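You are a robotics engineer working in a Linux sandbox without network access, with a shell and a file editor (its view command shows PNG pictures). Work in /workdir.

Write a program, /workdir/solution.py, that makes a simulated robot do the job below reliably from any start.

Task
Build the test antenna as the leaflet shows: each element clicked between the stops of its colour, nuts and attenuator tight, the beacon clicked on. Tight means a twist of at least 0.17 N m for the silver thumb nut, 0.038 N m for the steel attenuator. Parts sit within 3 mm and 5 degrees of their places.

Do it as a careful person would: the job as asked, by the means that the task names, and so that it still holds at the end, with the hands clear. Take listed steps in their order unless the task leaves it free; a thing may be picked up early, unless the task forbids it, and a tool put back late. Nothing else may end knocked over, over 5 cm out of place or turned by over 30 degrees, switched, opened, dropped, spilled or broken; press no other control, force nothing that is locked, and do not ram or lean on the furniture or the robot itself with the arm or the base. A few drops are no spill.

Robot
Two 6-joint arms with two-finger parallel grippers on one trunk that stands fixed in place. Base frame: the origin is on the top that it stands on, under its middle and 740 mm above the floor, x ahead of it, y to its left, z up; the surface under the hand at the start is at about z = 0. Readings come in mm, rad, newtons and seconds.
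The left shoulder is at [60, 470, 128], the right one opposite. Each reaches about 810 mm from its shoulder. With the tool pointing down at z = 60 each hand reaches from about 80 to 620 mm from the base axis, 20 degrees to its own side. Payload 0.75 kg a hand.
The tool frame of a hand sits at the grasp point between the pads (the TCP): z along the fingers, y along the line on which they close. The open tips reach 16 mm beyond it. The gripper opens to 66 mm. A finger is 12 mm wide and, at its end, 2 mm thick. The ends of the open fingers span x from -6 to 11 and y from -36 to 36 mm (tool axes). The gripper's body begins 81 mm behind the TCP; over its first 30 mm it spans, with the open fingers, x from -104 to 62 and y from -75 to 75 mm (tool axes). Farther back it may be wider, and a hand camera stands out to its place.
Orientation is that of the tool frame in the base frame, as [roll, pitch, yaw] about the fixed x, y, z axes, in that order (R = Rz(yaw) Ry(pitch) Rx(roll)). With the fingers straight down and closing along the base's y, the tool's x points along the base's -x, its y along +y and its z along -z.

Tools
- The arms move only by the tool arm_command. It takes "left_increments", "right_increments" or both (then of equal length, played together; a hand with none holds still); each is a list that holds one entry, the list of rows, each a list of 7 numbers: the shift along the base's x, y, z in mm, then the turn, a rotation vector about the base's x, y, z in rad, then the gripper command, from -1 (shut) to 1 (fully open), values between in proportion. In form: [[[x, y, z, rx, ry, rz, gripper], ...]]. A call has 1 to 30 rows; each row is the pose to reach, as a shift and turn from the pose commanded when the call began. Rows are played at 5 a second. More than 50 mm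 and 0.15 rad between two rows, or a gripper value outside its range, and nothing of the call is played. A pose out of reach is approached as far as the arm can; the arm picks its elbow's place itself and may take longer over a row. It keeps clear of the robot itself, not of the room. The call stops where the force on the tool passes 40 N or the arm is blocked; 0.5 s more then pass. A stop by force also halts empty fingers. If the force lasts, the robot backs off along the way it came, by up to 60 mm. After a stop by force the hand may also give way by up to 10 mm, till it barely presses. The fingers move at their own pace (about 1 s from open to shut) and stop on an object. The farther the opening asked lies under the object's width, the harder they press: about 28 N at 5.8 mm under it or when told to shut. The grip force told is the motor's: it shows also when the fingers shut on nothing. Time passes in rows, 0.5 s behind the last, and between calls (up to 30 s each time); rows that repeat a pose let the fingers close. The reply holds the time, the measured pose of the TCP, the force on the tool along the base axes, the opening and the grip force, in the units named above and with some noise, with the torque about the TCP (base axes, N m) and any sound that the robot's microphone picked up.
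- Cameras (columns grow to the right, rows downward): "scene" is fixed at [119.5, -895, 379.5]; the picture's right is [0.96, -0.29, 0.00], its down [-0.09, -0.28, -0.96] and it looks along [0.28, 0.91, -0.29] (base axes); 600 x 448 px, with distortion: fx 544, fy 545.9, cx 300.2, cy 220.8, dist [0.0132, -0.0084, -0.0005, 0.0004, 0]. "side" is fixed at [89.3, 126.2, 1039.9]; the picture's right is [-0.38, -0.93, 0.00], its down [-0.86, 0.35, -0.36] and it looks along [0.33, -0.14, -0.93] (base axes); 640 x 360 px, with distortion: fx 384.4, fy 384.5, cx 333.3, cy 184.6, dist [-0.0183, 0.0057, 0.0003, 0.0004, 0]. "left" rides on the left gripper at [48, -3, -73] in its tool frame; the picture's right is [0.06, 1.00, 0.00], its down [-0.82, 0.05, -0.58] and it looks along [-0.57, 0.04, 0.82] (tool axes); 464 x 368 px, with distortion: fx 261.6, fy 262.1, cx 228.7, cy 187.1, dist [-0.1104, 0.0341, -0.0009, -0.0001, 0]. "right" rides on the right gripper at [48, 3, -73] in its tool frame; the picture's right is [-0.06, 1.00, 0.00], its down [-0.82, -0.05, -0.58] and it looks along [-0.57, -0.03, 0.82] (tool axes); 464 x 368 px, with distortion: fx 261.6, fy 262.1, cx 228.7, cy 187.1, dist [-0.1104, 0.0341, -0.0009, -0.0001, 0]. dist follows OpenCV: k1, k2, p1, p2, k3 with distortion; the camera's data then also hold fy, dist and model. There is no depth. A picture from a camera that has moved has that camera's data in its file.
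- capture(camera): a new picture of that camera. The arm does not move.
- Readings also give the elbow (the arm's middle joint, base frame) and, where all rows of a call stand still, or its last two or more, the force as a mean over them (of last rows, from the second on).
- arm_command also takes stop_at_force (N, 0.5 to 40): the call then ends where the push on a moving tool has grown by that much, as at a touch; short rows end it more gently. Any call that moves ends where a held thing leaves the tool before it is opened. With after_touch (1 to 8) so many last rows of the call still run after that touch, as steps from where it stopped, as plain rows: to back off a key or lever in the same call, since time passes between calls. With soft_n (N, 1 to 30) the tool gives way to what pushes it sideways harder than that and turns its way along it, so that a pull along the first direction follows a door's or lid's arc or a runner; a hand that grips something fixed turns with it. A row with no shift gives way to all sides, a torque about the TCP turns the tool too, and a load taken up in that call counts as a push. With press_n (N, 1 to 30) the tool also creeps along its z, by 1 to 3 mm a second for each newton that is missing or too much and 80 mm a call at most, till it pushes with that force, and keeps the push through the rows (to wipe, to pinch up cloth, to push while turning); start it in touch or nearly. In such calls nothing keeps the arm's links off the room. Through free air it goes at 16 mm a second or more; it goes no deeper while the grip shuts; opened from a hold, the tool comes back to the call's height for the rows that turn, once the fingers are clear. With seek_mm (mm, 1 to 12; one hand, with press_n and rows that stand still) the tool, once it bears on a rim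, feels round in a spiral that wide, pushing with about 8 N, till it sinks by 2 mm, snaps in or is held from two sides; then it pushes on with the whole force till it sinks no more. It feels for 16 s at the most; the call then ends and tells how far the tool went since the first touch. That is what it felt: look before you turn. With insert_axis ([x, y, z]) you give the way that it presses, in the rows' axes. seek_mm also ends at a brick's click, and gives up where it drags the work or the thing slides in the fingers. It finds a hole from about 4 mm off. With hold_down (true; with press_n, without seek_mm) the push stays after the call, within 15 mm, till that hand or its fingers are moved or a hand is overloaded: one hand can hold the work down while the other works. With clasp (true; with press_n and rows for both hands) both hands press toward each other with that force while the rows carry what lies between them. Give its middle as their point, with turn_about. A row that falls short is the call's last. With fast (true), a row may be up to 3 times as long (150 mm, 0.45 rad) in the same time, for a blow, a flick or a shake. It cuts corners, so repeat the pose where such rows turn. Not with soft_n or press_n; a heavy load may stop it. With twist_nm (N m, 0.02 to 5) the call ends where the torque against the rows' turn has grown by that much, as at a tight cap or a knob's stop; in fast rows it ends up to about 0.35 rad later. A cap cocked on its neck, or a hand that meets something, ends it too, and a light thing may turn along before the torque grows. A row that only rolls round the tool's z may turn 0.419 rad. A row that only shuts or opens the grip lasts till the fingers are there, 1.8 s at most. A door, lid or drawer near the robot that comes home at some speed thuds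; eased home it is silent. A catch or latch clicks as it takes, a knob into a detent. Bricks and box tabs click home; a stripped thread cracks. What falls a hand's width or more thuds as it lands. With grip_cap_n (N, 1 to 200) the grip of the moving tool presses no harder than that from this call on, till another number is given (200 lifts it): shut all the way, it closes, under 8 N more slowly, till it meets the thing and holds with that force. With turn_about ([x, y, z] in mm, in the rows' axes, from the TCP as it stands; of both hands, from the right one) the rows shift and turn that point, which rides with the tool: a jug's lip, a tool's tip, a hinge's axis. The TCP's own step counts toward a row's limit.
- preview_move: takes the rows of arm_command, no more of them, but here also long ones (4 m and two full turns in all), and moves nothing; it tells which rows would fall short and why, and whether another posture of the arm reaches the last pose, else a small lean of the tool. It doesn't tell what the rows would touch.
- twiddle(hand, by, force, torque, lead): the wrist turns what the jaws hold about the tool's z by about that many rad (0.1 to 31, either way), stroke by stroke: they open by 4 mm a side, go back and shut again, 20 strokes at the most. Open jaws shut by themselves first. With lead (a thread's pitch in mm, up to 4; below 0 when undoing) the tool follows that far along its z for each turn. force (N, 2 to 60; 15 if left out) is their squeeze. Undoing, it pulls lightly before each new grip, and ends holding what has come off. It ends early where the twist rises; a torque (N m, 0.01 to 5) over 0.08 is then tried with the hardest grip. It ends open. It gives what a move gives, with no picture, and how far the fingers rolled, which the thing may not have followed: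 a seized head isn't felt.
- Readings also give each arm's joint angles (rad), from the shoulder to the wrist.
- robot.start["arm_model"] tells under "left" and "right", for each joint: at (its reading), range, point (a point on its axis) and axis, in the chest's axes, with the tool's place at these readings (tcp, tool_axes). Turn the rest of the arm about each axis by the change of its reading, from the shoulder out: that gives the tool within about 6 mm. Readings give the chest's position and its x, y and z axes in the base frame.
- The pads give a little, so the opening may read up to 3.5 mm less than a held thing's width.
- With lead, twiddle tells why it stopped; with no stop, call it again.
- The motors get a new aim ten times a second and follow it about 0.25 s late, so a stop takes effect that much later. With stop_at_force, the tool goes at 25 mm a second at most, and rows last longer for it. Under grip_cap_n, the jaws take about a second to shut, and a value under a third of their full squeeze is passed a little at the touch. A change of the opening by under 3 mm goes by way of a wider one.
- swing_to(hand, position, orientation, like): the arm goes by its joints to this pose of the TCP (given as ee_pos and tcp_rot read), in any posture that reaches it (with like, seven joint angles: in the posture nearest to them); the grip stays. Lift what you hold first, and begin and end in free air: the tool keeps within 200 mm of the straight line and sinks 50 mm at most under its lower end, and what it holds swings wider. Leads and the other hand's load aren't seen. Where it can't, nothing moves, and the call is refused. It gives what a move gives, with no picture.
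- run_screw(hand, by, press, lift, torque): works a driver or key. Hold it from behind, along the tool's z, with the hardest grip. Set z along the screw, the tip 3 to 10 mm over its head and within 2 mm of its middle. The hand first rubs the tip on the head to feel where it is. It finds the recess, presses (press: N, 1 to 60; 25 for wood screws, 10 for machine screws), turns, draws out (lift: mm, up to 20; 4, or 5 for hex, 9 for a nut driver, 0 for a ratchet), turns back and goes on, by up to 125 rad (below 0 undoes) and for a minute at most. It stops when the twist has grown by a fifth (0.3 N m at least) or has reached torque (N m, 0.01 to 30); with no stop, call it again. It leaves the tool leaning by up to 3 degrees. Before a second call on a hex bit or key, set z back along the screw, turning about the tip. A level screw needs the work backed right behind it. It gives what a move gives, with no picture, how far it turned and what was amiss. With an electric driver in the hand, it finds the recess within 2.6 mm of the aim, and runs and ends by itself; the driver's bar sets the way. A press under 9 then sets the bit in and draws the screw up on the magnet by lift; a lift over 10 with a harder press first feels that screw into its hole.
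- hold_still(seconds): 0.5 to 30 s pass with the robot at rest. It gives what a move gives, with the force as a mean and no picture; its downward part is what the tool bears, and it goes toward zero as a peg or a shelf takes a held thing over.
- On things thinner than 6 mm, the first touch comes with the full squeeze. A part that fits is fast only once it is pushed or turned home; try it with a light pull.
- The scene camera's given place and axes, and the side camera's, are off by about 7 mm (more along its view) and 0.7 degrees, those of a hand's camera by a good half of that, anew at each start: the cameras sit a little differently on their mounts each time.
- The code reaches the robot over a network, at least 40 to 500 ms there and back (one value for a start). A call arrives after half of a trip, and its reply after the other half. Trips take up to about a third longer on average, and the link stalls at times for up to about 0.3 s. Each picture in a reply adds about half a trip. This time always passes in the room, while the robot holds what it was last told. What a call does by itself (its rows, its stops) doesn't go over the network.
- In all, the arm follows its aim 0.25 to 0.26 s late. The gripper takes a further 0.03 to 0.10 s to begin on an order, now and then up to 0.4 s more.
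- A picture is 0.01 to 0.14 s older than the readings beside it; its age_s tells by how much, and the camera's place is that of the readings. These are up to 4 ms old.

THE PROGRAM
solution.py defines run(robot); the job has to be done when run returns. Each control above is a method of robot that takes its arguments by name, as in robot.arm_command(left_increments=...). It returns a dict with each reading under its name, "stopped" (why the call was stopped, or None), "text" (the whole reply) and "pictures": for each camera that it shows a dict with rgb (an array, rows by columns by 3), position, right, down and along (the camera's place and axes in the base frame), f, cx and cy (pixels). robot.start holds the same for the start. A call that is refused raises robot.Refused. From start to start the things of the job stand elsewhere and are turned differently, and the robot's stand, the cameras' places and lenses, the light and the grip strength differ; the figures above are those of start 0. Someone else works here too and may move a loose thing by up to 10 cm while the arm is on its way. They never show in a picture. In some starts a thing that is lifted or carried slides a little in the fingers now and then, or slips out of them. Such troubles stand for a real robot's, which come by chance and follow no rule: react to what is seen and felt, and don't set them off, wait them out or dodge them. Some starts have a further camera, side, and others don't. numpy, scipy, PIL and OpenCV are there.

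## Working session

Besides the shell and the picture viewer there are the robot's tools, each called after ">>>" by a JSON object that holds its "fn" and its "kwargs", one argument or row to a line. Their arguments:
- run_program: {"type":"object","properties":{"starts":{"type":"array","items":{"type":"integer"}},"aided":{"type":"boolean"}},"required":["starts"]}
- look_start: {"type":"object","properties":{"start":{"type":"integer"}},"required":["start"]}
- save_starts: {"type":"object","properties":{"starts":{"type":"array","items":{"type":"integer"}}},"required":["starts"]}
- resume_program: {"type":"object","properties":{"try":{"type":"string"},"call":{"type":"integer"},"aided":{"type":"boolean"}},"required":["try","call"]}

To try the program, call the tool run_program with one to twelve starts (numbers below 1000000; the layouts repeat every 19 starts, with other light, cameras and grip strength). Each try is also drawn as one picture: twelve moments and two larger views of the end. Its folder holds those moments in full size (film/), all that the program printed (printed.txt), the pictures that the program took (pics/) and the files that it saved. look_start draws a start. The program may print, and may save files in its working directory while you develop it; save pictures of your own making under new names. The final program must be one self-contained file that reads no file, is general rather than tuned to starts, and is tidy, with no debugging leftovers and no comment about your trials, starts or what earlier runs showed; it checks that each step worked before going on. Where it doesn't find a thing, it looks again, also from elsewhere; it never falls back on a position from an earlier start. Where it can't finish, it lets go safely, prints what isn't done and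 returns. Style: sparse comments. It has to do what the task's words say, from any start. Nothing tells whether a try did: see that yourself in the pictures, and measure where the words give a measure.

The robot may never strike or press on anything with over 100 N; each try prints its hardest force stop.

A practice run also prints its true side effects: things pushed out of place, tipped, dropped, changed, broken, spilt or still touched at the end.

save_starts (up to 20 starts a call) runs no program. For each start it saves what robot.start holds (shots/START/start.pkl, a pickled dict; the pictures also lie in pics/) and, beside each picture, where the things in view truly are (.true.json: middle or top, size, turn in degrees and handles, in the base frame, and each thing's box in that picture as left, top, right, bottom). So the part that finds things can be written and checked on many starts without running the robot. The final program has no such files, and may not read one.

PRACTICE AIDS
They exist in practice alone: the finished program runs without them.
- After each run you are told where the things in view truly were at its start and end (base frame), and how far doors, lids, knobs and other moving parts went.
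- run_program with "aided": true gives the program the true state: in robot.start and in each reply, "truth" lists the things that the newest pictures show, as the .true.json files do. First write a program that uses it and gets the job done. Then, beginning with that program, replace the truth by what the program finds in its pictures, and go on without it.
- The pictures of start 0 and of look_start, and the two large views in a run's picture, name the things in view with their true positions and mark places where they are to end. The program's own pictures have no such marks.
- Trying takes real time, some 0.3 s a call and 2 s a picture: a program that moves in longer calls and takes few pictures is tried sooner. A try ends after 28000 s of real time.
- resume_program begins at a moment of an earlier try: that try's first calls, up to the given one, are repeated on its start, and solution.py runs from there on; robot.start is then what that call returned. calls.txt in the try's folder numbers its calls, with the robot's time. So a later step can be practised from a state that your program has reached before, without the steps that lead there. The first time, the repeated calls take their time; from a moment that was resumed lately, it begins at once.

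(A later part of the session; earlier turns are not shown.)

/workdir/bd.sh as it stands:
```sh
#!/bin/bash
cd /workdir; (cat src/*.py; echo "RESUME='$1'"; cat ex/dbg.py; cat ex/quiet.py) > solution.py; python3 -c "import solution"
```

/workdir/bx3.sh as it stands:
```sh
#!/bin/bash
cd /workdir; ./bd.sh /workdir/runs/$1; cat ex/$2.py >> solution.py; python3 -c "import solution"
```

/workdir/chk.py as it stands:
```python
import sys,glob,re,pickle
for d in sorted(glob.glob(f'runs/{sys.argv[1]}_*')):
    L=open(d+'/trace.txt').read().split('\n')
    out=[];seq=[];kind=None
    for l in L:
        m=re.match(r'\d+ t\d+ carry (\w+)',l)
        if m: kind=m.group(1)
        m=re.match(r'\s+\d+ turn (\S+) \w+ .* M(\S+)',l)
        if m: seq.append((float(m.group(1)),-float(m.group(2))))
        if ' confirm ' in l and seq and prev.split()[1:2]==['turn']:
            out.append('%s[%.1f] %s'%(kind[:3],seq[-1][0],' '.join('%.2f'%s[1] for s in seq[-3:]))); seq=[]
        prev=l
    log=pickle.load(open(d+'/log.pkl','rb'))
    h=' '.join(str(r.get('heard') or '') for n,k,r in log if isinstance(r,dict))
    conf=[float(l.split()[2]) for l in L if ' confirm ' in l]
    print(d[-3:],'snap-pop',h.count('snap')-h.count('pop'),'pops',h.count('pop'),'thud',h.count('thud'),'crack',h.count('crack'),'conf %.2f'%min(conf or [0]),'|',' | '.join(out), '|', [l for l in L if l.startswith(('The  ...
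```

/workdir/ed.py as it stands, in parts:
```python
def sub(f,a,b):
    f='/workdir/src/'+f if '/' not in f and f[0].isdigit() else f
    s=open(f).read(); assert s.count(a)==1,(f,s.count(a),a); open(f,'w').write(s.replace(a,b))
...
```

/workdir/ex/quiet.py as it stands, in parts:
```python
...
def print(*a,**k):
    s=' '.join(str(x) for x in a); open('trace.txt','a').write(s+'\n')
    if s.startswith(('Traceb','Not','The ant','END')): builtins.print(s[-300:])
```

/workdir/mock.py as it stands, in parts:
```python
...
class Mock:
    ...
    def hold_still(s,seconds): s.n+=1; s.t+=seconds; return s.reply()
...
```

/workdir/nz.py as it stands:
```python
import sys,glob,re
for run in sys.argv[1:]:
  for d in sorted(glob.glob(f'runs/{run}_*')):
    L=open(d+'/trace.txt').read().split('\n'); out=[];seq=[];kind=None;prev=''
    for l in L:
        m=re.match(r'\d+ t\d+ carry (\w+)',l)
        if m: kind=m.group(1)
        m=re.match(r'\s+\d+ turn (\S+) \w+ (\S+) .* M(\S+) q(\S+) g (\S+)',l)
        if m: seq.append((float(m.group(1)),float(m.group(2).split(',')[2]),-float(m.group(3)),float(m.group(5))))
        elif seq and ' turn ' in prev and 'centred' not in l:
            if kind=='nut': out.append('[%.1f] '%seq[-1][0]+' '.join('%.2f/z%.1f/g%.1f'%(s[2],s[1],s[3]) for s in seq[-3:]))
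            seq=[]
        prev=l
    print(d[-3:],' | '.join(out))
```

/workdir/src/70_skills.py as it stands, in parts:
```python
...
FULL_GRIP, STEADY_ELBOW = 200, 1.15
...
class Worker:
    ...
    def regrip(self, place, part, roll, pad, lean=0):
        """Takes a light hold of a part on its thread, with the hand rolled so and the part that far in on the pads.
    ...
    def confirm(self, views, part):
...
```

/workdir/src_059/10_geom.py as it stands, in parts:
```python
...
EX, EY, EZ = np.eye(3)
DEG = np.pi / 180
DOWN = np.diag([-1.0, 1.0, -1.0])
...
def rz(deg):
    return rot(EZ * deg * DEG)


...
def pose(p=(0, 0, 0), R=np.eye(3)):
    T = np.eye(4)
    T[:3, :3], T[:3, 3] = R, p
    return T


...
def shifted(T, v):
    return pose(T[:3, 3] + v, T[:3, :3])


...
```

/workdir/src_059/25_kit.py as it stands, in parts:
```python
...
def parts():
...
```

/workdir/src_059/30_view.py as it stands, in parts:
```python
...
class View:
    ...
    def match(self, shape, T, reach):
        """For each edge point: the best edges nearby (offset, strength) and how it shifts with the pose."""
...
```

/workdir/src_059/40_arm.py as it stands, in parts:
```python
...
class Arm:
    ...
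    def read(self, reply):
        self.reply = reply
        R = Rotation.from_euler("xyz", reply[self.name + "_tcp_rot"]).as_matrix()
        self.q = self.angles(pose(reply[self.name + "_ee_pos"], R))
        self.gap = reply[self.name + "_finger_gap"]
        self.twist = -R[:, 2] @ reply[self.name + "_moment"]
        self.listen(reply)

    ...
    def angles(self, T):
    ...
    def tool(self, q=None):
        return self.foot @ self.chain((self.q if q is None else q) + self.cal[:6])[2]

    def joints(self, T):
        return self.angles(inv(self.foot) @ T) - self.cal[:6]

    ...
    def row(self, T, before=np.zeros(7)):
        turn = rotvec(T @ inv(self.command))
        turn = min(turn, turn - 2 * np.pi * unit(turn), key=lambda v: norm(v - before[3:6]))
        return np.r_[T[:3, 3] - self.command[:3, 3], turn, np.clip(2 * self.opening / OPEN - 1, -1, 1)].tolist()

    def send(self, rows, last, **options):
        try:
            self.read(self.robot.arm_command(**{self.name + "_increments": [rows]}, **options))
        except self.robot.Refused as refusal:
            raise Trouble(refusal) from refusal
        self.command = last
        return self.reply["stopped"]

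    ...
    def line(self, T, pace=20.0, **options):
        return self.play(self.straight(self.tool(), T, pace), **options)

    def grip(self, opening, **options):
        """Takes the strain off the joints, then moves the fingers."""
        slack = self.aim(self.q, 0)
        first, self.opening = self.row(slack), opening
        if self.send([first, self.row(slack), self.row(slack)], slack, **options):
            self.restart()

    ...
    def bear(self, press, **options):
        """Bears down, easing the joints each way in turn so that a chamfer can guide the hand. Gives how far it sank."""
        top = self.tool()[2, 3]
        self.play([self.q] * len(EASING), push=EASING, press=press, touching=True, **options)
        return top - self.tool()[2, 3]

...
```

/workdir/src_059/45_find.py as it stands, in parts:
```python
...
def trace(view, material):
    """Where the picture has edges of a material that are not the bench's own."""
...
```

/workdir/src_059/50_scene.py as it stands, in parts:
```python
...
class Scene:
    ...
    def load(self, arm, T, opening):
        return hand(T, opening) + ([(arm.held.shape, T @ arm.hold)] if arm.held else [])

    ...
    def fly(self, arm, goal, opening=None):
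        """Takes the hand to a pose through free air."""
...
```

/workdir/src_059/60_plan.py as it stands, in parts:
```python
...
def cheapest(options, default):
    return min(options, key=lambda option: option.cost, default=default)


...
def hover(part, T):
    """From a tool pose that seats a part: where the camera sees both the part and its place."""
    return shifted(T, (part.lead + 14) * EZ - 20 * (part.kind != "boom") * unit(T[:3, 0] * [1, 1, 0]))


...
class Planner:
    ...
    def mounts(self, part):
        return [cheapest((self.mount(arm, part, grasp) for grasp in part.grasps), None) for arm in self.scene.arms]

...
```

```bash
cd /workdir; sed -i "s/    L=open(d+'\/trace.txt').read().split('\\\\n')/    L=[l for l in open(d+'\/trace.txt').read().split('\\\\n') if ' is tight' not in l]/" chk.py; python3 chk.py 059; python3 nz.py 059; for d in runs/059_*; do echo "== $d"; grep -h "Trouble\|STOP\|HEARD" $d/trace.txt | grep -v "came loose\|[0-9] pop$" | cut -c1-120; done; python3 - <<'E'
import cv2,glob,numpy as np
ims=[]
for d in sorted(glob.glob('runs/059_*')):
    f=sorted(glob.glob(d+'/d*confirm.jpg'))[-1]; im=cv2.imread(f); im=cv2.resize(im,(348,276)); cv2.putText(im,d[-3:],(5,20),0,.7,(0,255,255),2); ims.append(im)
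cv2.imwrite('v/m.png',np.vstack([np.hstack(ims[i:i+4]) for i in (0,4,8)]))
E
```

```text
307 snap-pop 10 pops 0 thud 0 crack 0 conf 0.71 | nut[0.2] 0.20 0.29 0.35 | nut[0.2] 0.14 0.27 0.32 | att[0.7] 0.06 0.11 0.18 | ['The antenna is built.']
308 snap-pop 10 pops 3 thud 0 crack 0 conf 0.76 | nut[0.3] 0.14 0.23 0.23 | nut[-0.1] 0.18 0.26 0.30 | att[0.7] 0.02 0.12 0.14 | ['The antenna is built.']
309 snap-pop 10 pops 0 thud 0 crack 0 conf 0.78 | nut[-0.3] 0.14 0.25 0.24 | nut[-0.1] 0.14 0.24 0.28 | att[0.4] 0.06 0.12 0.15 | ['The antenna is built.']
310 snap-pop 10 pops 0 thud 0 crack 0 conf 0.79 | nut[-1.0] -0.01 0.23 0.36 | nut[-0.4] 0.13 0.21 0.32 | att[0.6] 0.07 0.10 0.12 | ['The antenna is built.']
312 snap-pop 10 pops 1 thud 0 crack 0 conf 0.71 | nut[-1.0] 0.18 0.24 0.31 | nut[-1.6] 0.20 0.31 0.39 | att[0.4] 0.08 0.10 0.16 | ['The antenna is built.']
313 snap-pop 10 pops 1 thud 0 crack 0 conf 0.74 | nut[-3.5] 0.10 0.26 0.32 | nut[-0.7] 0.01 0.30 0.32 | att[0.3] 0.06 0.12 0.14 | ['The antenna is built.']
314 snap-pop 10 pops 2 thud 0 crack 0 conf 0.64 | nut[-1.2] 0.14 0.26 0.32 | nut[0.0] 0.22 0.26 0.31 | att[0.7] -0.02 0.10 0.16 | ['The antenna is built.']
315 snap-pop 10 pops 3 thud 0 crack 0 conf 0.69 | nut[0.2] 0.15 0.22 0.31 | nut[-1.0] 0.22 0.28 0.30 | att[0.7] -0.02 0.10 0.11 | ['The antenna is built.']
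321 snap-pop 10 pops 5 thud 0 crack 0 conf 0.68 | nut[-1.4] 0.14 0.29 0.35 | nut[-0.4] 0.20 0.27 0.34 | att[0.6] 0.01 0.09 0.21 | ['The antenna is built.']
322 snap-pop 10 pops 5 thud 0 crack 0 conf 0.74 | nut[-1.1] 0.18 0.26 0.28 | nut[-1.0] 0.19 0.33 0.43 | att[0.7] 0.02 0.08 0.11 | ['The antenna is built.']
325 snap-pop 10 pops 1 thud 0 crack 0 conf 0.65 | nut[0.1] 0.18 0.26 0.35 | nut[-1.3] 0.13 0.24 0.30 | att[0.4] 0.09 0.14 0.22 | ['The antenna is built.']
330 snap-pop 10 pops 1 thud 0 crack 0 conf 0.75 | nut[0.3] 0.15 0.24 0.35 | nut[0.2] 0.13 0.24 0.31 | att[0.4] 0.09 0.13 0.15 | ['The antenna is built.']
307 [0.2] 0.20/z5.0/g22.2 0.29/z4.9/g22.2 0.35/z4.9/g22.2 | [0.2] 0.14/z5.8/g22.2 0.27/z5.7/g22.2 0.32/z5.7/g22.2
308 [0.3] 0.14/z4.4/g23.2 0.23/z4.8/g23.2 0.23/z4.7/g23.2 | [-0.1] 0.18/z5.7/g22.4 0.26/z5.6/g22.4 0.30/z5.6/g22.4
309 [-0.3] 0.14/z5.4/g23.8 0.25/z5.5/g23.8 0.24/z5.2/g24.0 | [-0.1] 0.14/z4.6/g23.3 0.24/z4.6/g23.3 0.28/z4.5/g23.3
310 [-1.0] -0.01/z4.4/g23.0 0.23/z4.1/g22.4 0.36/z4.1/g22.4 | [-0.4] 0.13/z4.7/g22.4 0.21/z4.6/g22.4 0.32/z4.7/g22.4
312 [-1.0] 0.18/z5.2/g22.4 0.24/z5.2/g22.4 0.31/z5.0/g22.4 | [-1.6] 0.20/z4.0/g22.1 0.31/z4.0/g22.3 0.39/z3.9/g22.3
313 [-3.5] 0.10/z3.4/g22.3 0.26/z3.3/g22.3 0.32/z3.3/g22.3 | [-0.7] 0.01/z4.6/g22.5 0.30/z4.2/g22.2 0.32/z4.1/g22.5
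314 [-1.2] 0.14/z4.3/g22.2 0.26/z4.3/g22.2 0.32/z4.1/g22.3 | [0.0] 0.22/z4.1/g22.6 0.26/z4.1/g22.6 0.31/z4.0/g22.6
315 [0.2] 0.15/z6.1/g23.5 0.22/z6.1/g23.5 0.31/z6.1/g23.5 | [-1.0] 0.22/z4.4/g23.6 0.28/z4.4/g23.6 0.30/z4.1/g23.9
321 [-1.4] 0.14/z5.8/g22.1 0.29/z5.7/g22.1 0.35/z5.6/g22.1 | [-0.4] 0.20/z4.3/g22.2 0.27/z4.3/g22.2 0.34/z4.1/g22.2
322 [-1.1] 0.18/z5.7/g23.7 0.26/z5.7/g23.7 0.28/z5.5/g23.8 | [-1.0] 0.19/z3.7/g22.1 0.33/z3.6/g22.2 0.43/z3.5/g22.5
325 [0.1] 0.18/z5.9/g23.1 0.26/z5.9/g23.1 0.35/z5.9/g23.1 | [-1.3] 0.13/z4.9/g23.4 0.24/z4.8/g23.4 0.30/z4.8/g23.4
330 [0.3] 0.15/z5.7/g23.2 0.24/z5.7/g22.8 0.35/z5.6/g22.8 | [0.2] 0.13/z5.4/g22.0 0.24/z5.4/g22.0 0.31/z5.6/g22.0
== runs/059_start307
   STOP 677 stopped in row 21 (left hand): the held thing left the tool; the commanded pose is now the measured one
== runs/059_start308
   HEARD 750 snap, pop
== runs/059_start309
== runs/059_start310
Trouble: the green element is no longer where it was
== runs/059_start312
== runs/059_start313
   STOP 766 stopped in row 17 (left hand): the held thing left the tool; the commanded pose is now the measured one
== runs/059_start314
== runs/059_start315
Trouble: the orange element is no longer where it was
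   HEARD 850 snap, pop
== runs/059_start321
== runs/059_start322
Trouble: the fingers didn't shut on the red element as they should
   STOP 731 stopped in row 10 (right hand): the held thing left the tool; the commanded pose is now the measured one
== runs/059_start325
   STOP 716 stopped in row 4 (right hand): the held thing left the tool; the commanded pose is now the measured one
Trouble: the beacon is no longer where it was
== runs/059_start330
Trouble: the bush is no longer where it was
```

View /workdir/v/m.png

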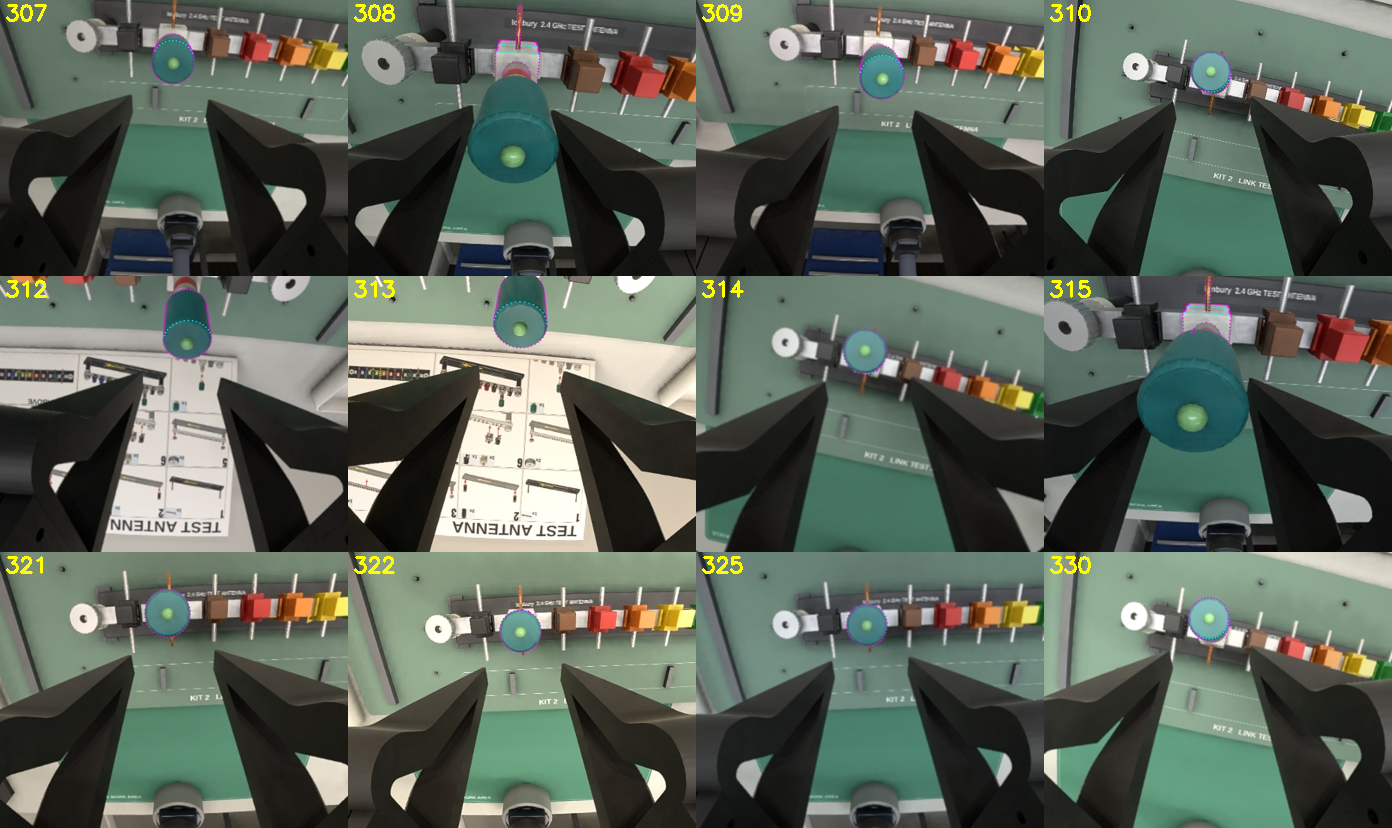

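```bash
cd /workdir && cat > tw.py <<'E'
import sys,glob,re,numpy as np
for run in sys.argv[1:]:
  for d in sorted(glob.glob(f'runs/{run}_*')):
    L=open(d+'/trace.txt').read().split('\n'); S=[];kind=None
    for l in L:
        m=re.match(r'\d+ t\d+ carry (nut|attenuator) True (\w)',l)
        if m: S.append((m.group(1)[0]+m.group(2),[])); last=99
        m=re.match(r'\s+\d+ turn (\S+) \w+ (\S+) .* M(\S+) q(\S+) g (\S+)',l)
        if m:
            s=float(m.group(1))
            if last-s<0.35 and s<1.6: S[-1][1].append(-float(m.group(3)))
            last=s
    print(d[-3:],' | '.join(k+' '+' '.join('%d'%round(100*x) for x in v[-19:]) for k,v in S))
E
python3 tw.py 059
```

```text
307 nl 9 10 17 20 29 35 | nr 5 9 8 14 27 32 | al 11 18
308 nl 2 7 14 23 23 | nr 4 8 7 7 13 18 26 30 | al 12 14
309 nl 4 5 5 4 10 16 14 25 24 | nr 6 3 9 7 8 14 24 28 | al 5 6 12 15
310 nl 0 3 7 7 10 4 10 18 20 20 9 -1 23 36 | nr 6 2 4 4 6 3 16 13 21 32 | al 7 10 12
312 nl 0 1 3 4 8 2 7 9 8 2 9 18 24 31 | nr 4 2 6 4 5 4 5 4 3 7 11 2 -6 10 17 20 31 39 | al 6 8 10 16
313 nl 2 -6 5 4 7 6 7 7 13 16 9 0 -3 19 6 5 10 26 32 | nr 4 1 4 4 9 12 13 14 21 1 30 32 | al 5 7 6 12 14
314 nl 1 5 5 4 3 8 5 5 7 9 12 8 2 14 26 32 | nr 4 5 8 18 22 26 31 | al 10 16
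315 nl 3 7 12 15 22 31 | nr 5 6 7 5 6 6 7 2 9 8 18 22 28 30 | al 10 11
321 nl 5 5 2 4 6 7 3 10 5 8 11 16 10 -1 14 29 35 | nr 4 10 2 6 5 8 13 20 27 34 | ar 2 1 9 21
322 nl 6 5 1 7 4 9 6 2 8 9 12 11 18 26 28 | nr 0 3 -1 6 6 8 9 16 22 20 4 -9 19 33 43 | ar 1 2 8 11
325 nl 4 6 8 14 18 26 35 | nr 6 7 5 4 5 2 2 3 3 7 8 13 13 13 24 30 | ar 10 9 14 22
330 nl 4 8 15 24 35 | nr 6 6 12 13 24 31 | al 8 9 13 15
```

```bash
cd /workdir && python3 - <<'E'
import pickle
L=pickle.load(open('runs/059_start307/log.pkl','rb'))
r=[r for n,k,r in L if n=='hold_still'][0]; print([k for k in r if k.startswith('left') or not k.startswith('right')])
E
cat > ex/x20.py <<'E'
LIMIT=900
_restore=restore
def restore(f):
    J=_restore(f); J.parts[-1].mounted=True
    S=J.scene; W=J.worker
    def mean(A,n=3):
        v=[A.twist]; q=A.q[5]
        for _ in range(n): A.read(REC.hold_still(seconds=0.5)); v.append(A.twist)
        print('   q %.2f dq %.2f cmd %.2f'%(A.q[5]/DEG,(A.q[5]-q)/DEG,(A.angles(A.command)[5]-A.q[5])/DEG),' '.join('%.2f'%x for x in v),'mean %.3f'%np.mean(v),'g',A.gap,A.heard[-12:])
        return np.mean(v)
    for P,top,n in ((J.parts[6],0.33,7),(J.attenuator,0.2,7)):
        place=cheapest(J.planner.mounts(P),None); A=place.arm; P.slack=0; A.heard=''
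        S.fly(A,hover(P,place.tool),place.opening); A.line(shifted(place.tool,20*EZ),pace=8); A.line(shifted(place.tool,3*EZ),pace=6)
        across=A.joints(pose(P.T[:3,3],DOWN))[5]%np.pi-np.pi/2
        W.regrip(place,P,across+0.2*A.side,1.2); A.bear(4,grip_cap_n=FULL_GRIP); print(P.kind,A.name); mean(A)
        def nudge(d):
            T=A.command@pose(R=rz(d)); A.send([A.row(T),A.row(T)],T); return mean(A)
        for i in range(14):
            if nudge(2)>top: break
        print('back')
        for i in range(10):
            if nudge(-0.35)<0.0: break
        print('on')
        for i in range(n):
            nudge(6)
            if 'crack' in A.heard or 'pop' in A.heard: break
        A.grip(40); A.line(shifted(A.tool(),40*EZ))
    J.mind_pops=lambda:None
    return J
E
./bx3.sh 046_start284/ck800.pkl x20
```

```text
['stopped', 'text', 'time_s', 'left_ee_pos', 'left_tcp_rot', 'left_contact_force', 'left_mean force', 'left_moment', 'left_finger_gap', 'left_grasp_force', 'left_joint angles', 'left_elbow', 'chest position', 'chest axes']
```

>>> {"fn": "resume_program", "kwargs": {
  "try": "046_start284",
  "call": 800
}}

```text
start 284: the program ran to its end; ended at 1891 s after 169 calls; force stops 0; side effects: none; picture: runs/060_start284/film.png
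truly, at the start (base frame, mm): aluminium boom middle [188.0, -63.0, 14.0], turned 100.0 degrees; black post middle [456.0, -15.0, 31.0], turned -134.0 degrees; cream bush middle [293.0, 64.0, 14.0], turned 123.0 degrees; black post middle [262.0, -183.0, 31.0], turned 122.0 degrees; cream bush middle [281.0, -255.0, 14.0], turned -91.0 degrees; silver thumb nut middle [295.0, 126.0, 15.0], turned -90.0 degrees; silver thumb nut middle [295.0, -346.0, 15.0], turned -90.0 degrees; black reflector middle [182.0, -330.0, 16.0], turned -20.0 degrees; white dipole middle [438.0, 138.0, 28.0], turned 114.0 degrees; brown director middle [368.0, -396.0, 24.0], turned -63.0 degrees; red director middle [534.0, 142.0, 16.0], turned -65.0 degrees; orange director middle [239.0, -334.0, 24.0], turned -120.0 degrees; yellow director middle [176.0, 216.0, 16.0], turned 79.0 degrees; green director middle [240.0, -448.0, 24.0], turned 4.0 degrees; blue director middle [293.0, -81.0, 24.0], turned -72.0 degrees; purple director middle [304.0, 175.0, 24.0], turned -128.0 degrees
truly, at the end (base frame, mm): aluminium boom middle [365.0, -111.0, 89.0], turned -90.0 degrees; black post middle [366.0, 66.0, 45.0], turned 133.0 degrees; cream bush middle [366.0, 66.0, 74.0], turned -146.0 degrees; black post middle [365.0, -286.0, 45.0], turned 94.0 degrees; cream bush middle [364.0, -286.0, 74.0], turned 177.0 degrees; silver thumb nut middle [366.0, 66.0, 102.0], turned 13.0 degrees; silver thumb nut middle [365.0, -286.0, 102.0], turned -65.0 degrees; black reflector middle [366.0, 27.0, 102.0], turned 89.0 degrees; white dipole middle [366.0, -9.0, 105.0], turned 89.0 degrees; brown director middle [365.0, -47.0, 102.0], turned 91.0 degrees; red director middle [365.0, -81.0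, 102.0], turned 91.0 degrees; orange director middle [365.0, -115.0, 102.0], turned 90.0 degrees; yellow director middle [365.0, -149.0, 102.0], turned -92.0 degrees; green director middle [365.0, -183.0, 102.0], turned -92.0 degrees; blue director middle [365.0, -217.0, 102.0], turned -90.0 degrees; purple director middle [365.0, -251.0, 102.0], turned -89.0 degrees
The antenna is built.
END real 344 calls 969 t1891 cpu 3
```

```bash
cd /workdir && cat runs/060_start284/trace.txt | cut -c1-100; python3 tw.py 046 | grep ^284
```

```text
  808 centred 0.0,-0.5,0.5 F -2,-1,-1 M0.04 q-1.19 g 34.3 
nut right
   q -68.61 dq -0.11 cmd -0.11 0.08 0.04 0.03 0.01 mean 0.039 g 23.1 
   q -67.17 dq 0.81 cmd 0.46 0.31 0.22 0.15 0.14 mean 0.201 g 23.1 
   q -65.19 dq 0.91 cmd 0.47 0.43 0.28 0.20 0.14 mean 0.264 g 23.1 
   q -63.20 dq 0.98 cmd 0.48 0.34 0.28 0.18 0.16 mean 0.237 g 23.2 
   q -61.16 dq 1.14 cmd 0.44 0.41 0.26 0.21 0.17 mean 0.260 g 23.2 
   q -59.14 dq 1.03 cmd 0.42 0.40 0.26 0.22 0.16 mean 0.258 g 23.3 
   q -57.06 dq 0.94 cmd 0.34 0.38 0.25 0.15 0.16 mean 0.235 g 23.3 
   q -55.64 dq 0.65 cmd 0.92 0.38 0.30 0.20 0.22 mean 0.274 g 23.4 
   q -53.11 dq 0.97 cmd 0.39 0.41 0.26 0.17 0.15 mean 0.244 g 23.5 
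   q -51.34 dq 0.68 cmd 0.62 0.37 0.20 0.21 0.17 mean 0.238 g 23.7 
   q -49.44 dq 0.59 cmd 0.73 0.40 0.32 0.24 0.20 mean 0.290 g 23.7 
   q -47.07 dq 0.80 cmd 0.35 0.32 0.23 0.21 0.16 mean 0.228 g 23.8 
   q -45.53 dq 0.82 cmd 0.81 0.37 0.30 0.28 0.22 mean 0.294 g 23.9 
   q -43.47 dq 0.53 cmd 0.76 0.34 0.27 0.18 0.21 mean 0.246 g 23.9 
   q -41.17 dq 0.52 cmd 0.45 0.28 0.20 0.18 0.11 mean 0.191 g 23.9 
back
   q -41.17 dq 0.00 cmd 0.10 0.11 0.11 0.09 0.07 mean 0.097 g 23.9 
   q -41.17 dq 0.00 cmd -0.25 0.01 -0.02 -0.00 -0.03 mean -0.008 g 23.9 
on
   q -35.74 dq 0.30 cmd 0.32 0.22 0.16 0.09 0.13 mean 0.150 g 23.9 
   q -29.46 dq 0.82 cmd 0.04 0.20 0.08 0.09 0.04 mean 0.102 g 23.4 
   q -22.75 dq 0.72 cmd -0.66 0.03 -0.08 -0.05 -0.14 mean -0.060 g 22.8 
   q -17.81 dq 0.33 cmd 0.39 0.15 0.10 0.11 0.09 mean 0.113 g 22.5 
   q -12.12 dq 1.02 cmd 0.70 0.49 0.28 0.26 0.20 mean 0.309 g 22.6 
   q -6.09 dq 0.90 cmd 0.67 0.42 0.33 0.30 0.23 mean 0.320 g 22.9 
   q 0.22 dq 0.91 cmd 0.36 0.41 0.32 0.26 0.25 mean 0.308 g 23.3 
  913 centred 0.6,-0.2,1.2 F -5,-9,-4 M0.01 q-0.75 g 23.4 
attenuator right
   q -42.72 dq 0.00 cmd -0.17 -0.00 0.04 0.01 0.00 mean 0.012 g 12.3 
   q -41.42 dq 0.12 cmd 0.53 0.26 0.21 0.21 0.23 mean 0.231 g 12.3 
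back
   q -41.43 dq 0.00 cmd 0.18 0.13 0.12 0.14 0.11 mean 0.127 g 12.3 
   q -41.56 dq 0.00 cmd -0.03 0.07 0.06 0.04 0.02 mean 0.049 g 12.3 
   q -41.56 dq 0.00 cmd -0.39 0.03 0.01 0.06 0.03 mean 0.034 g 12.3 
   q -41.73 dq -0.06 cmd -0.57 -0.06 -0.06 -0.03 -0.08 mean -0.055 g 12.3 
on
   q -37.04 dq 0.22 cmd 0.74 0.22 0.21 0.23 0.15 mean 0.201 g 12.2 
   q -30.56 dq 0.11 cmd 0.26 0.15 0.13 0.13 0.11 mean 0.128 g 12.4 
   q -24.55 dq 0.11 cmd 0.25 0.11 0.13 0.07 0.06 mean 0.091 g 12.4 
   q -18.55 dq 0.12 cmd 0.25 0.09 0.08 0.09 0.10 mean 0.089 g 12.3 
   q -13.06 dq 0.12 cmd 0.76 0.17 0.19 0.19 0.20 mean 0.184 g 12.3 
   q -6.70 dq 0.12 cmd 0.41 0.22 0.20 0.19 0.18 mean 0.197 g 12.3 
   q -0.59 dq 0.10 cmd 0.29 0.18 0.17 0.17 0.10 mean 0.153 g 12.4 
The antenna is built.
END real 344 calls 969 t1891 cpu 3
284 nl 4 6 8 6 14 15 21 31 41 | nr 0 6 0 4 6 10 10 14 26 35 | ar 2 7 3 13 14
```

```bash
cd /workdir && ls -t ex | head -30 | tr '\n' ' '; for f in x13 x14 x15 x16 x17 x18; do echo "--- $f"; cat ex/$f.py 2>/dev/null | cut -c1-200 | head -24; done; grep -h "^THREADS" runs/*/solution.py | uniq -c | cut -c1-150 | uniq
```

```text
x20.py quiet.py x19a.py x19.py x18.py dbg.py x17.py x16.py x15.py x14.py x13.py x12.py x10.py x11.py x9.py x8.py x7.py x6.py xb.py x5.py x4.py x3.py x2.py x1.py e10.py base.py e9.py e8.py e7.py e6.py --- x13
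PATIENCE=100
SCRIPT=[(1,14.0,3,.13),(1,14.4,3,.13),(1,13.6,3,.13),(-1,14.0,1,.13),(-1,14.0,5,.13),(1,14.0,3,.25),(1,14.0,3,.41),(-1,14.2,2,.25),(-1,14.2,2,.25),(1,14.2,2,.25),(1,14.2,2,.25),(1,14.,2,.25),(1,14.,2,
def tr(A):
    v=JOB.scene.look(A); print('     ',[(x['name'][:5],x['centre'],x['yaw'],x['tilt']) for x in REC.log[-1][2].get('truth',[]) if 'atten' in x['name'] or 'dipole' in x['name']]); cv2.imwrite('d%04d.jp
def roll(self, to, pace=0.41, press=0.0, **options):
    path = np.linspace(self.q, self.q + ROLL * (to - self.q[5]), int(abs(to - self.q[5]) / pace) + 2)
    push = ROLL * np.sign(to - self.q[5]) + SHOULDER * bool(press)
    return self.play([path[0], *path] if press else path[1:], push=push, touching=self.opening<15, press=press, fast=pace > 0.14, **options)
Arm.roll=roll
def screw_home(self,place,part):
    arm,side=place.arm,place.arm.side
    across = arm.joints(pose(part.T[:3, 3], DOWN))[5] % np.pi - np.pi / 2
    while SCRIPT:
        d,op,h,pace=SCRIPT.pop(0); a=d*side*WOUND; print('stroke',d,op,h,pace)
        arm.roll(a,opening=23.6)
        height = part.goal()[2, 3] + 1 + h + TIP[2]
        q = arm.joints(pose((*part.T[:2, 3], height), DOWN)); tool = arm.tool(q + ROLL * (a - q[5]))
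        arm.settle(tool, 14 * EZ, mm=(0.6, 0.5, 2), deg=(1, 1, 5), tries=7)
        note("centred", arm, tool); tr(arm)
        arm.grip(op,grip_cap_n=200); note('shut',arm,tool)
        for to in (a/3,-a/3,-a):
            for _ in range(3):
                s=arm.roll(to,pace); note('rolled',arm,tool); 
                if not s: break
--- x14
PATIENCE=100
SCRIPT=[(1,13.0,3,.25)]*3+[(-1,13.0,3,.25)]*2+[(1,13.0,2,.41)]*2+[(-1,12.4,3,.25)]*2+[(1,12.4,3,.25)]*2+[(1,13,3,.25)]
def st(arm,tag,tool):
    print(' ',REC.n,tag,_f(at(arm.tool(),15*EZ)-at(tool,15*EZ)),'F',arm.force.round(),'M%.2f'%arm.twist,'q%.2f'%arm.q[5],'g',arm.gap,arm.reply[arm.name+'_grasp_force'],arm.reply.get('heard') or '')
def roll(self, to, pace=0.41, press=0.0, **options):
    path = np.linspace(self.q, self.q + ROLL * (to - self.q[5]), int(abs(to - self.q[5]) / pace) + 2)
    push = ROLL * np.sign(to - self.q[5]) + SHOULDER * bool(press)
    return self.play([path[0], *path] if press else path[1:], push=push, touching=bool(press) or not self.opening, press=press, fast=pace > 0.14, **options)
Arm.roll=roll
FIRST=[1]
def screw_home(self,place,part):
    arm,side=place.arm,place.arm.side
    across = arm.joints(pose(part.T[:3, 3], DOWN))[5] % np.pi - np.pi / 2
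    def over(h,r):
        q = arm.joints(pose((*part.T[:2, 3], part.goal()[2, 3] + h + TIP[2]), DOWN)); return arm.tool(q + ROLL * (r - q[5]))
    tool=over(-3.5,across)
    if FIRST:
        FIRST.pop()
        for k in range(12): arm.read(REC.hold_still(seconds=.5)); st(arm,'still',tool)
    arm.roll(across,opening=20)
    arm.settle(over(4,across), 14 * EZ, mm=(0.6, 0.6, 4), deg=(1, 1, 5), tries=7); st(arm,'centred',tool)
    arm.play(arm.straight(arm.tool(),tool,3),opening=17,touching=True); st(arm,'down',tool)
    arm.bear(3); st(arm,'bear',tool)
    while SCRIPT:
--- x15
PATIENCE=30; LIMIT=1000
SCRIPT=[1,1,1]+[-1,-1,1,1]*4
TIGHT=[1]*6
_sh=Worker.screw_home
def seek(self,part): raise RuntimeError('lost')
Job.seek=seek
def screw_home(self,place,part):
    arm=place.arm
    while SCRIPT:
        d=SCRIPT.pop(0)
        self.centre(place, part, d*arm.side * WOUND, 0)
        self.turn(arm, part, d*2*WOUND, .25, 1, opening=13.1, twist_nm=0.11)
        arm.grip(23.6)
    if len(TIGHT)==6: _sh(self,place,part)
    across = arm.joints(pose(part.T[:3, 3], DOWN))[5] % np.pi - np.pi / 2
    while TIGHT:
        TIGHT.pop(); print(self.tighten(place,part,across))
    arm.roll(arm.joints(place.tool)[5], opening=place.opening)
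Worker.screw_home=screw_home
--- x16
LIMIT=900
--- x17
import pickle,time
def run(robot):
    S=Scene(robot); A=S.arms[1]; rng=np.random.default_rng(1); out=[]; t0=time.time()
    L=S.arms[0]; L.play(L.between(L.q,L.joints(S.rest_pose(L))))
    for centre,rad,home,N in (((60,-470),(85,200),(260,-400,150),450),((0,0),(60,170),(250,-100,180),150)):
        A.play(A.between(A.q,A.joints(pointing(*home,0,0))))
        n=0
        while n<N and time.time()-t0<500:
            a=rng.uniform(0,1.9) if centre[0] else rng.uniform(-1.5,0.8); r=rng.uniform(*rad)
            T=pointing(centre[0]+r*np.cos(a),centre[1]+r*np.sin(a),rng.uniform(20,130),rng.uniform(-180,180),rng.uniform(-50,50))
            if not A.reaches(T): continue
            free=room(hand(T,OPEN),[(STAND,pose((60,-470,0))),(MAST,HERE)])
            if not -15<free<30: continue
            rows=[np.zeros(7)]
            for q in np.linspace(A.q,A.joints(T),4)[1:]: rows.append(A.row(A.chain(q)[2],rows[-1]))
            try: text=robot.preview_move(right_increments=[rows[1:]])['text']
            except robot.Refused as e: text='REFUSED '+str(e)
            out.append((centre,T,A.joints(T),free,text)); n+=1
    pickle.dump(out,open('prev.pkl','wb')); print(len(out),time.time()-t0)
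--- x18
PATIENCE=30; LIMIT=800
SCRIPT=list('L--'+'--++'*5)
_sh=Worker.screw_home
def screw_home(self,place,part):
    arm,side=place.arm,place.arm.side
    across = arm.joints(pose(part.T[:3, 3], DOWN))[5] % np.pi - np.pi / 2
    wound = across + side * np.pi * (abs(across + side * np.pi) < WOUND)
    while SCRIPT:
        d=SCRIPT.pop(0); s=part.slack
        try:
            if d=='L':
                self.regrip(place,part,across-0.5*side,1.2); arm.bear(4,grip_cap_n=FULL_GRIP); self.turn(arm,part,-1.0,0.055,4); arm.grip(23.6)
            elif d=='-':
                self.regrip(place,part,wound-side*np.pi,0,10); self.turn(arm,part,-3.1,0.13,1.5,twist_nm=0.11); arm.grip(23.6)
            else: self.run_down(place,part,wound)
        finally:
            if d!='+': part.slack=2*s-part.slack
    _sh(self,place,part)
Worker.screw_home=screw_home
_restore=restore
def restore(f):
    J=_restore(f); J.attenuator.mounted=False; J.attenuator.slack=0.8; J.attenuator.wound=20; J.parts[-1].mounted=True; J.parts[-1].bearer=None
    return J
      3 THREADS = {"nut": (1.0, 40, 5, 0.24), "attenuator": (0.5, 25, 1, 0.12)}
      1 THREADS = {"nut": Thread(1.0, 38.5, 4.5, 5, 0.24), "attenuator": Thread(0.5, 24.3, 14.5, 1, 0.12)}
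      1 THREADS = {"nut": Thread(1.0, 38.5, 4.5, 5, 0.24), "attenuator": Thread(0.5, 24.3, 14.5, 1, 0.1)}
     14 THREADS = {"nut": Thread(1.0, 38.5, 4.5, 5, 0.22), "attenuator": Thread(0.5, 24.3, 14.5, 1, 0.08)}
      1 THREADS = {"nut": Thread(1.0, 38.5, 4.5, 0.22), "attenuator": Thread(0.5, 24.0, 16.5, 0.08)}
     46 THREADS = {"nut": Thread(1.0, 38.5, 4.5, 5, 0.22), "attenuator": Thread(0.5, 24.1, 16.5, 1, 0.085)}
     13 THREADS = {"nut": Thread(1.0, 38.5, 5.2, 5, 0.22), "attenuator": Thread(0.5, 24.1, 16.5, 1, 0.085)}
```

```bash
cd /workdir && cat bf.sh && grep -n "def tighten" -A48 src/70_skills.py
```

```text
#!/bin/bash
cd /workdir; cat src/*.py | grep -v '^ *note(' > solution.py; python3 -c "import solution"; python3 -m pyflakes solution.py 2>/dev/null; awk 'length>125{print FILENAME": "FNR": "length}' solution.py; wc -l solution.py
200:    def tighten(self, place, part, roll):
201-        """One hard stroke in small steps, until two readings in a row, or a very high one, show the twist."""
202-        arm, twist, proof = place.arm, THREADS[part.kind].twist, 0
203-        self.regrip(place, part, roll + 0.2 * arm.side, 1.2)
204-        arm.bear(4, grip_cap_n=FULL_GRIP)
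205-        while proof < 2 * twist and (proof or arm.side * (roll - arm.q[5]) < 1) and not sunk(arm, part):
206-            if self.turn(arm, part, 0.15, 0.055, 4):
207-                raise Trouble(f"the fingers lost the {part.name}")
208-            proof = proof + arm.twist if arm.twist > twist and not sunk(arm, part) else 0
209-        if proof:
210-            print(f"The {part.name} is tight at {arm.twist:.2f} N m.")
211-        arm.grip(place.grasp.width + 10)
212-        return proof > 0
213-
214-    def screw_home(self, place, part):
215-        """The dipole's clip lets go along the boom, so on what it bears the fingers shut only across the boom."""
216-        arm, side = place.arm, place.arm.side
217-        across = arm.joints(pose(part.T[:3, 3], DOWN))[5] % np.pi - np.pi / 2
218-        wound = across + side * np.pi * (abs(across + side * np.pi) < WOUND) if part.bearer else side * WOUND
219-        for _ in range(30):
220-            if (part.slack < 1.5 or self.run_down(place, part, wound)) and self.tighten(place, part, across):
221-                arm.line(shifted(arm.tool(), 8 * EZ), pace=5, opening=place.opening)
222-                return arm.roll(arm.joints(place.tool)[5])
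223-        part.lose()
224-        raise Trouble(f"the {part.name} doesn't get tight")
225-
226-    def draw_back(self, place, part):
227-        arm, clear = place.arm, place.arm.tool()
228-        clear[2, 3] = max(clear[2, 3], place.tool[2, 3] + part.lead + 4)
229-        arm.play(arm.straight(arm.tool(), clear, 10) + arm.straight(clear, hover(part, place.tool), 10))
230-
231-    def fasten(self, place, seat):
232-        """Slides, clicks or screws the held part home and draws back; if it doesn't go, with the part."""
233-        arm, part, arm.heard = place.arm, place.arm.held, ""
234-        how = self.start_on if part.kind in SCREWS else self.click_on if part.bearer else self.slide_on
235-        if not how(arm, seat, (arm.tool() - seat)[2, 3]):
236-            part.balks += 1
237-            return self.draw_back(place, part)
238-        self.release(arm, place.opening)
239-        return self.conclude(place, part)
240-
241-    def conclude(self, place, part):
242-        if part.kind in SCREWS:
243-            self.screw_home(place, part)
244-        part.T, part.mounted, part.was_home = part.goal(), True, True
245-        self.draw_back(place, part)
246-        self.confirm([self.scene.look(place.arm, part)], part)
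247-
248-    def mount(self, place):
```

```bash
cd /workdir && python3 - <<'E'
from ed import *
sub('src/70_skills.py','while proof < 2 * twist and','while proof < 3 * twist and')
sub('src/70_skills.py','until two readings in a row, or a very high one, show the twist.','until three readings in a row, or fewer high ones, show the twist.')
E
./bf.sh && cp solution.py final_060.py && grep -n "proof" solution.py
```

```text
1951 solution.py
1675:        arm, twist, proof = place.arm, THREADS[part.kind].twist, 0
1678:        while proof < 3 * twist and (proof or arm.side * (roll - arm.q[5]) < 1) and not sunk(arm, part):
1681:            proof = proof + arm.twist if arm.twist > twist and not sunk(arm, part) else 0
1682:        if proof:
1685:        return proof > 0
```

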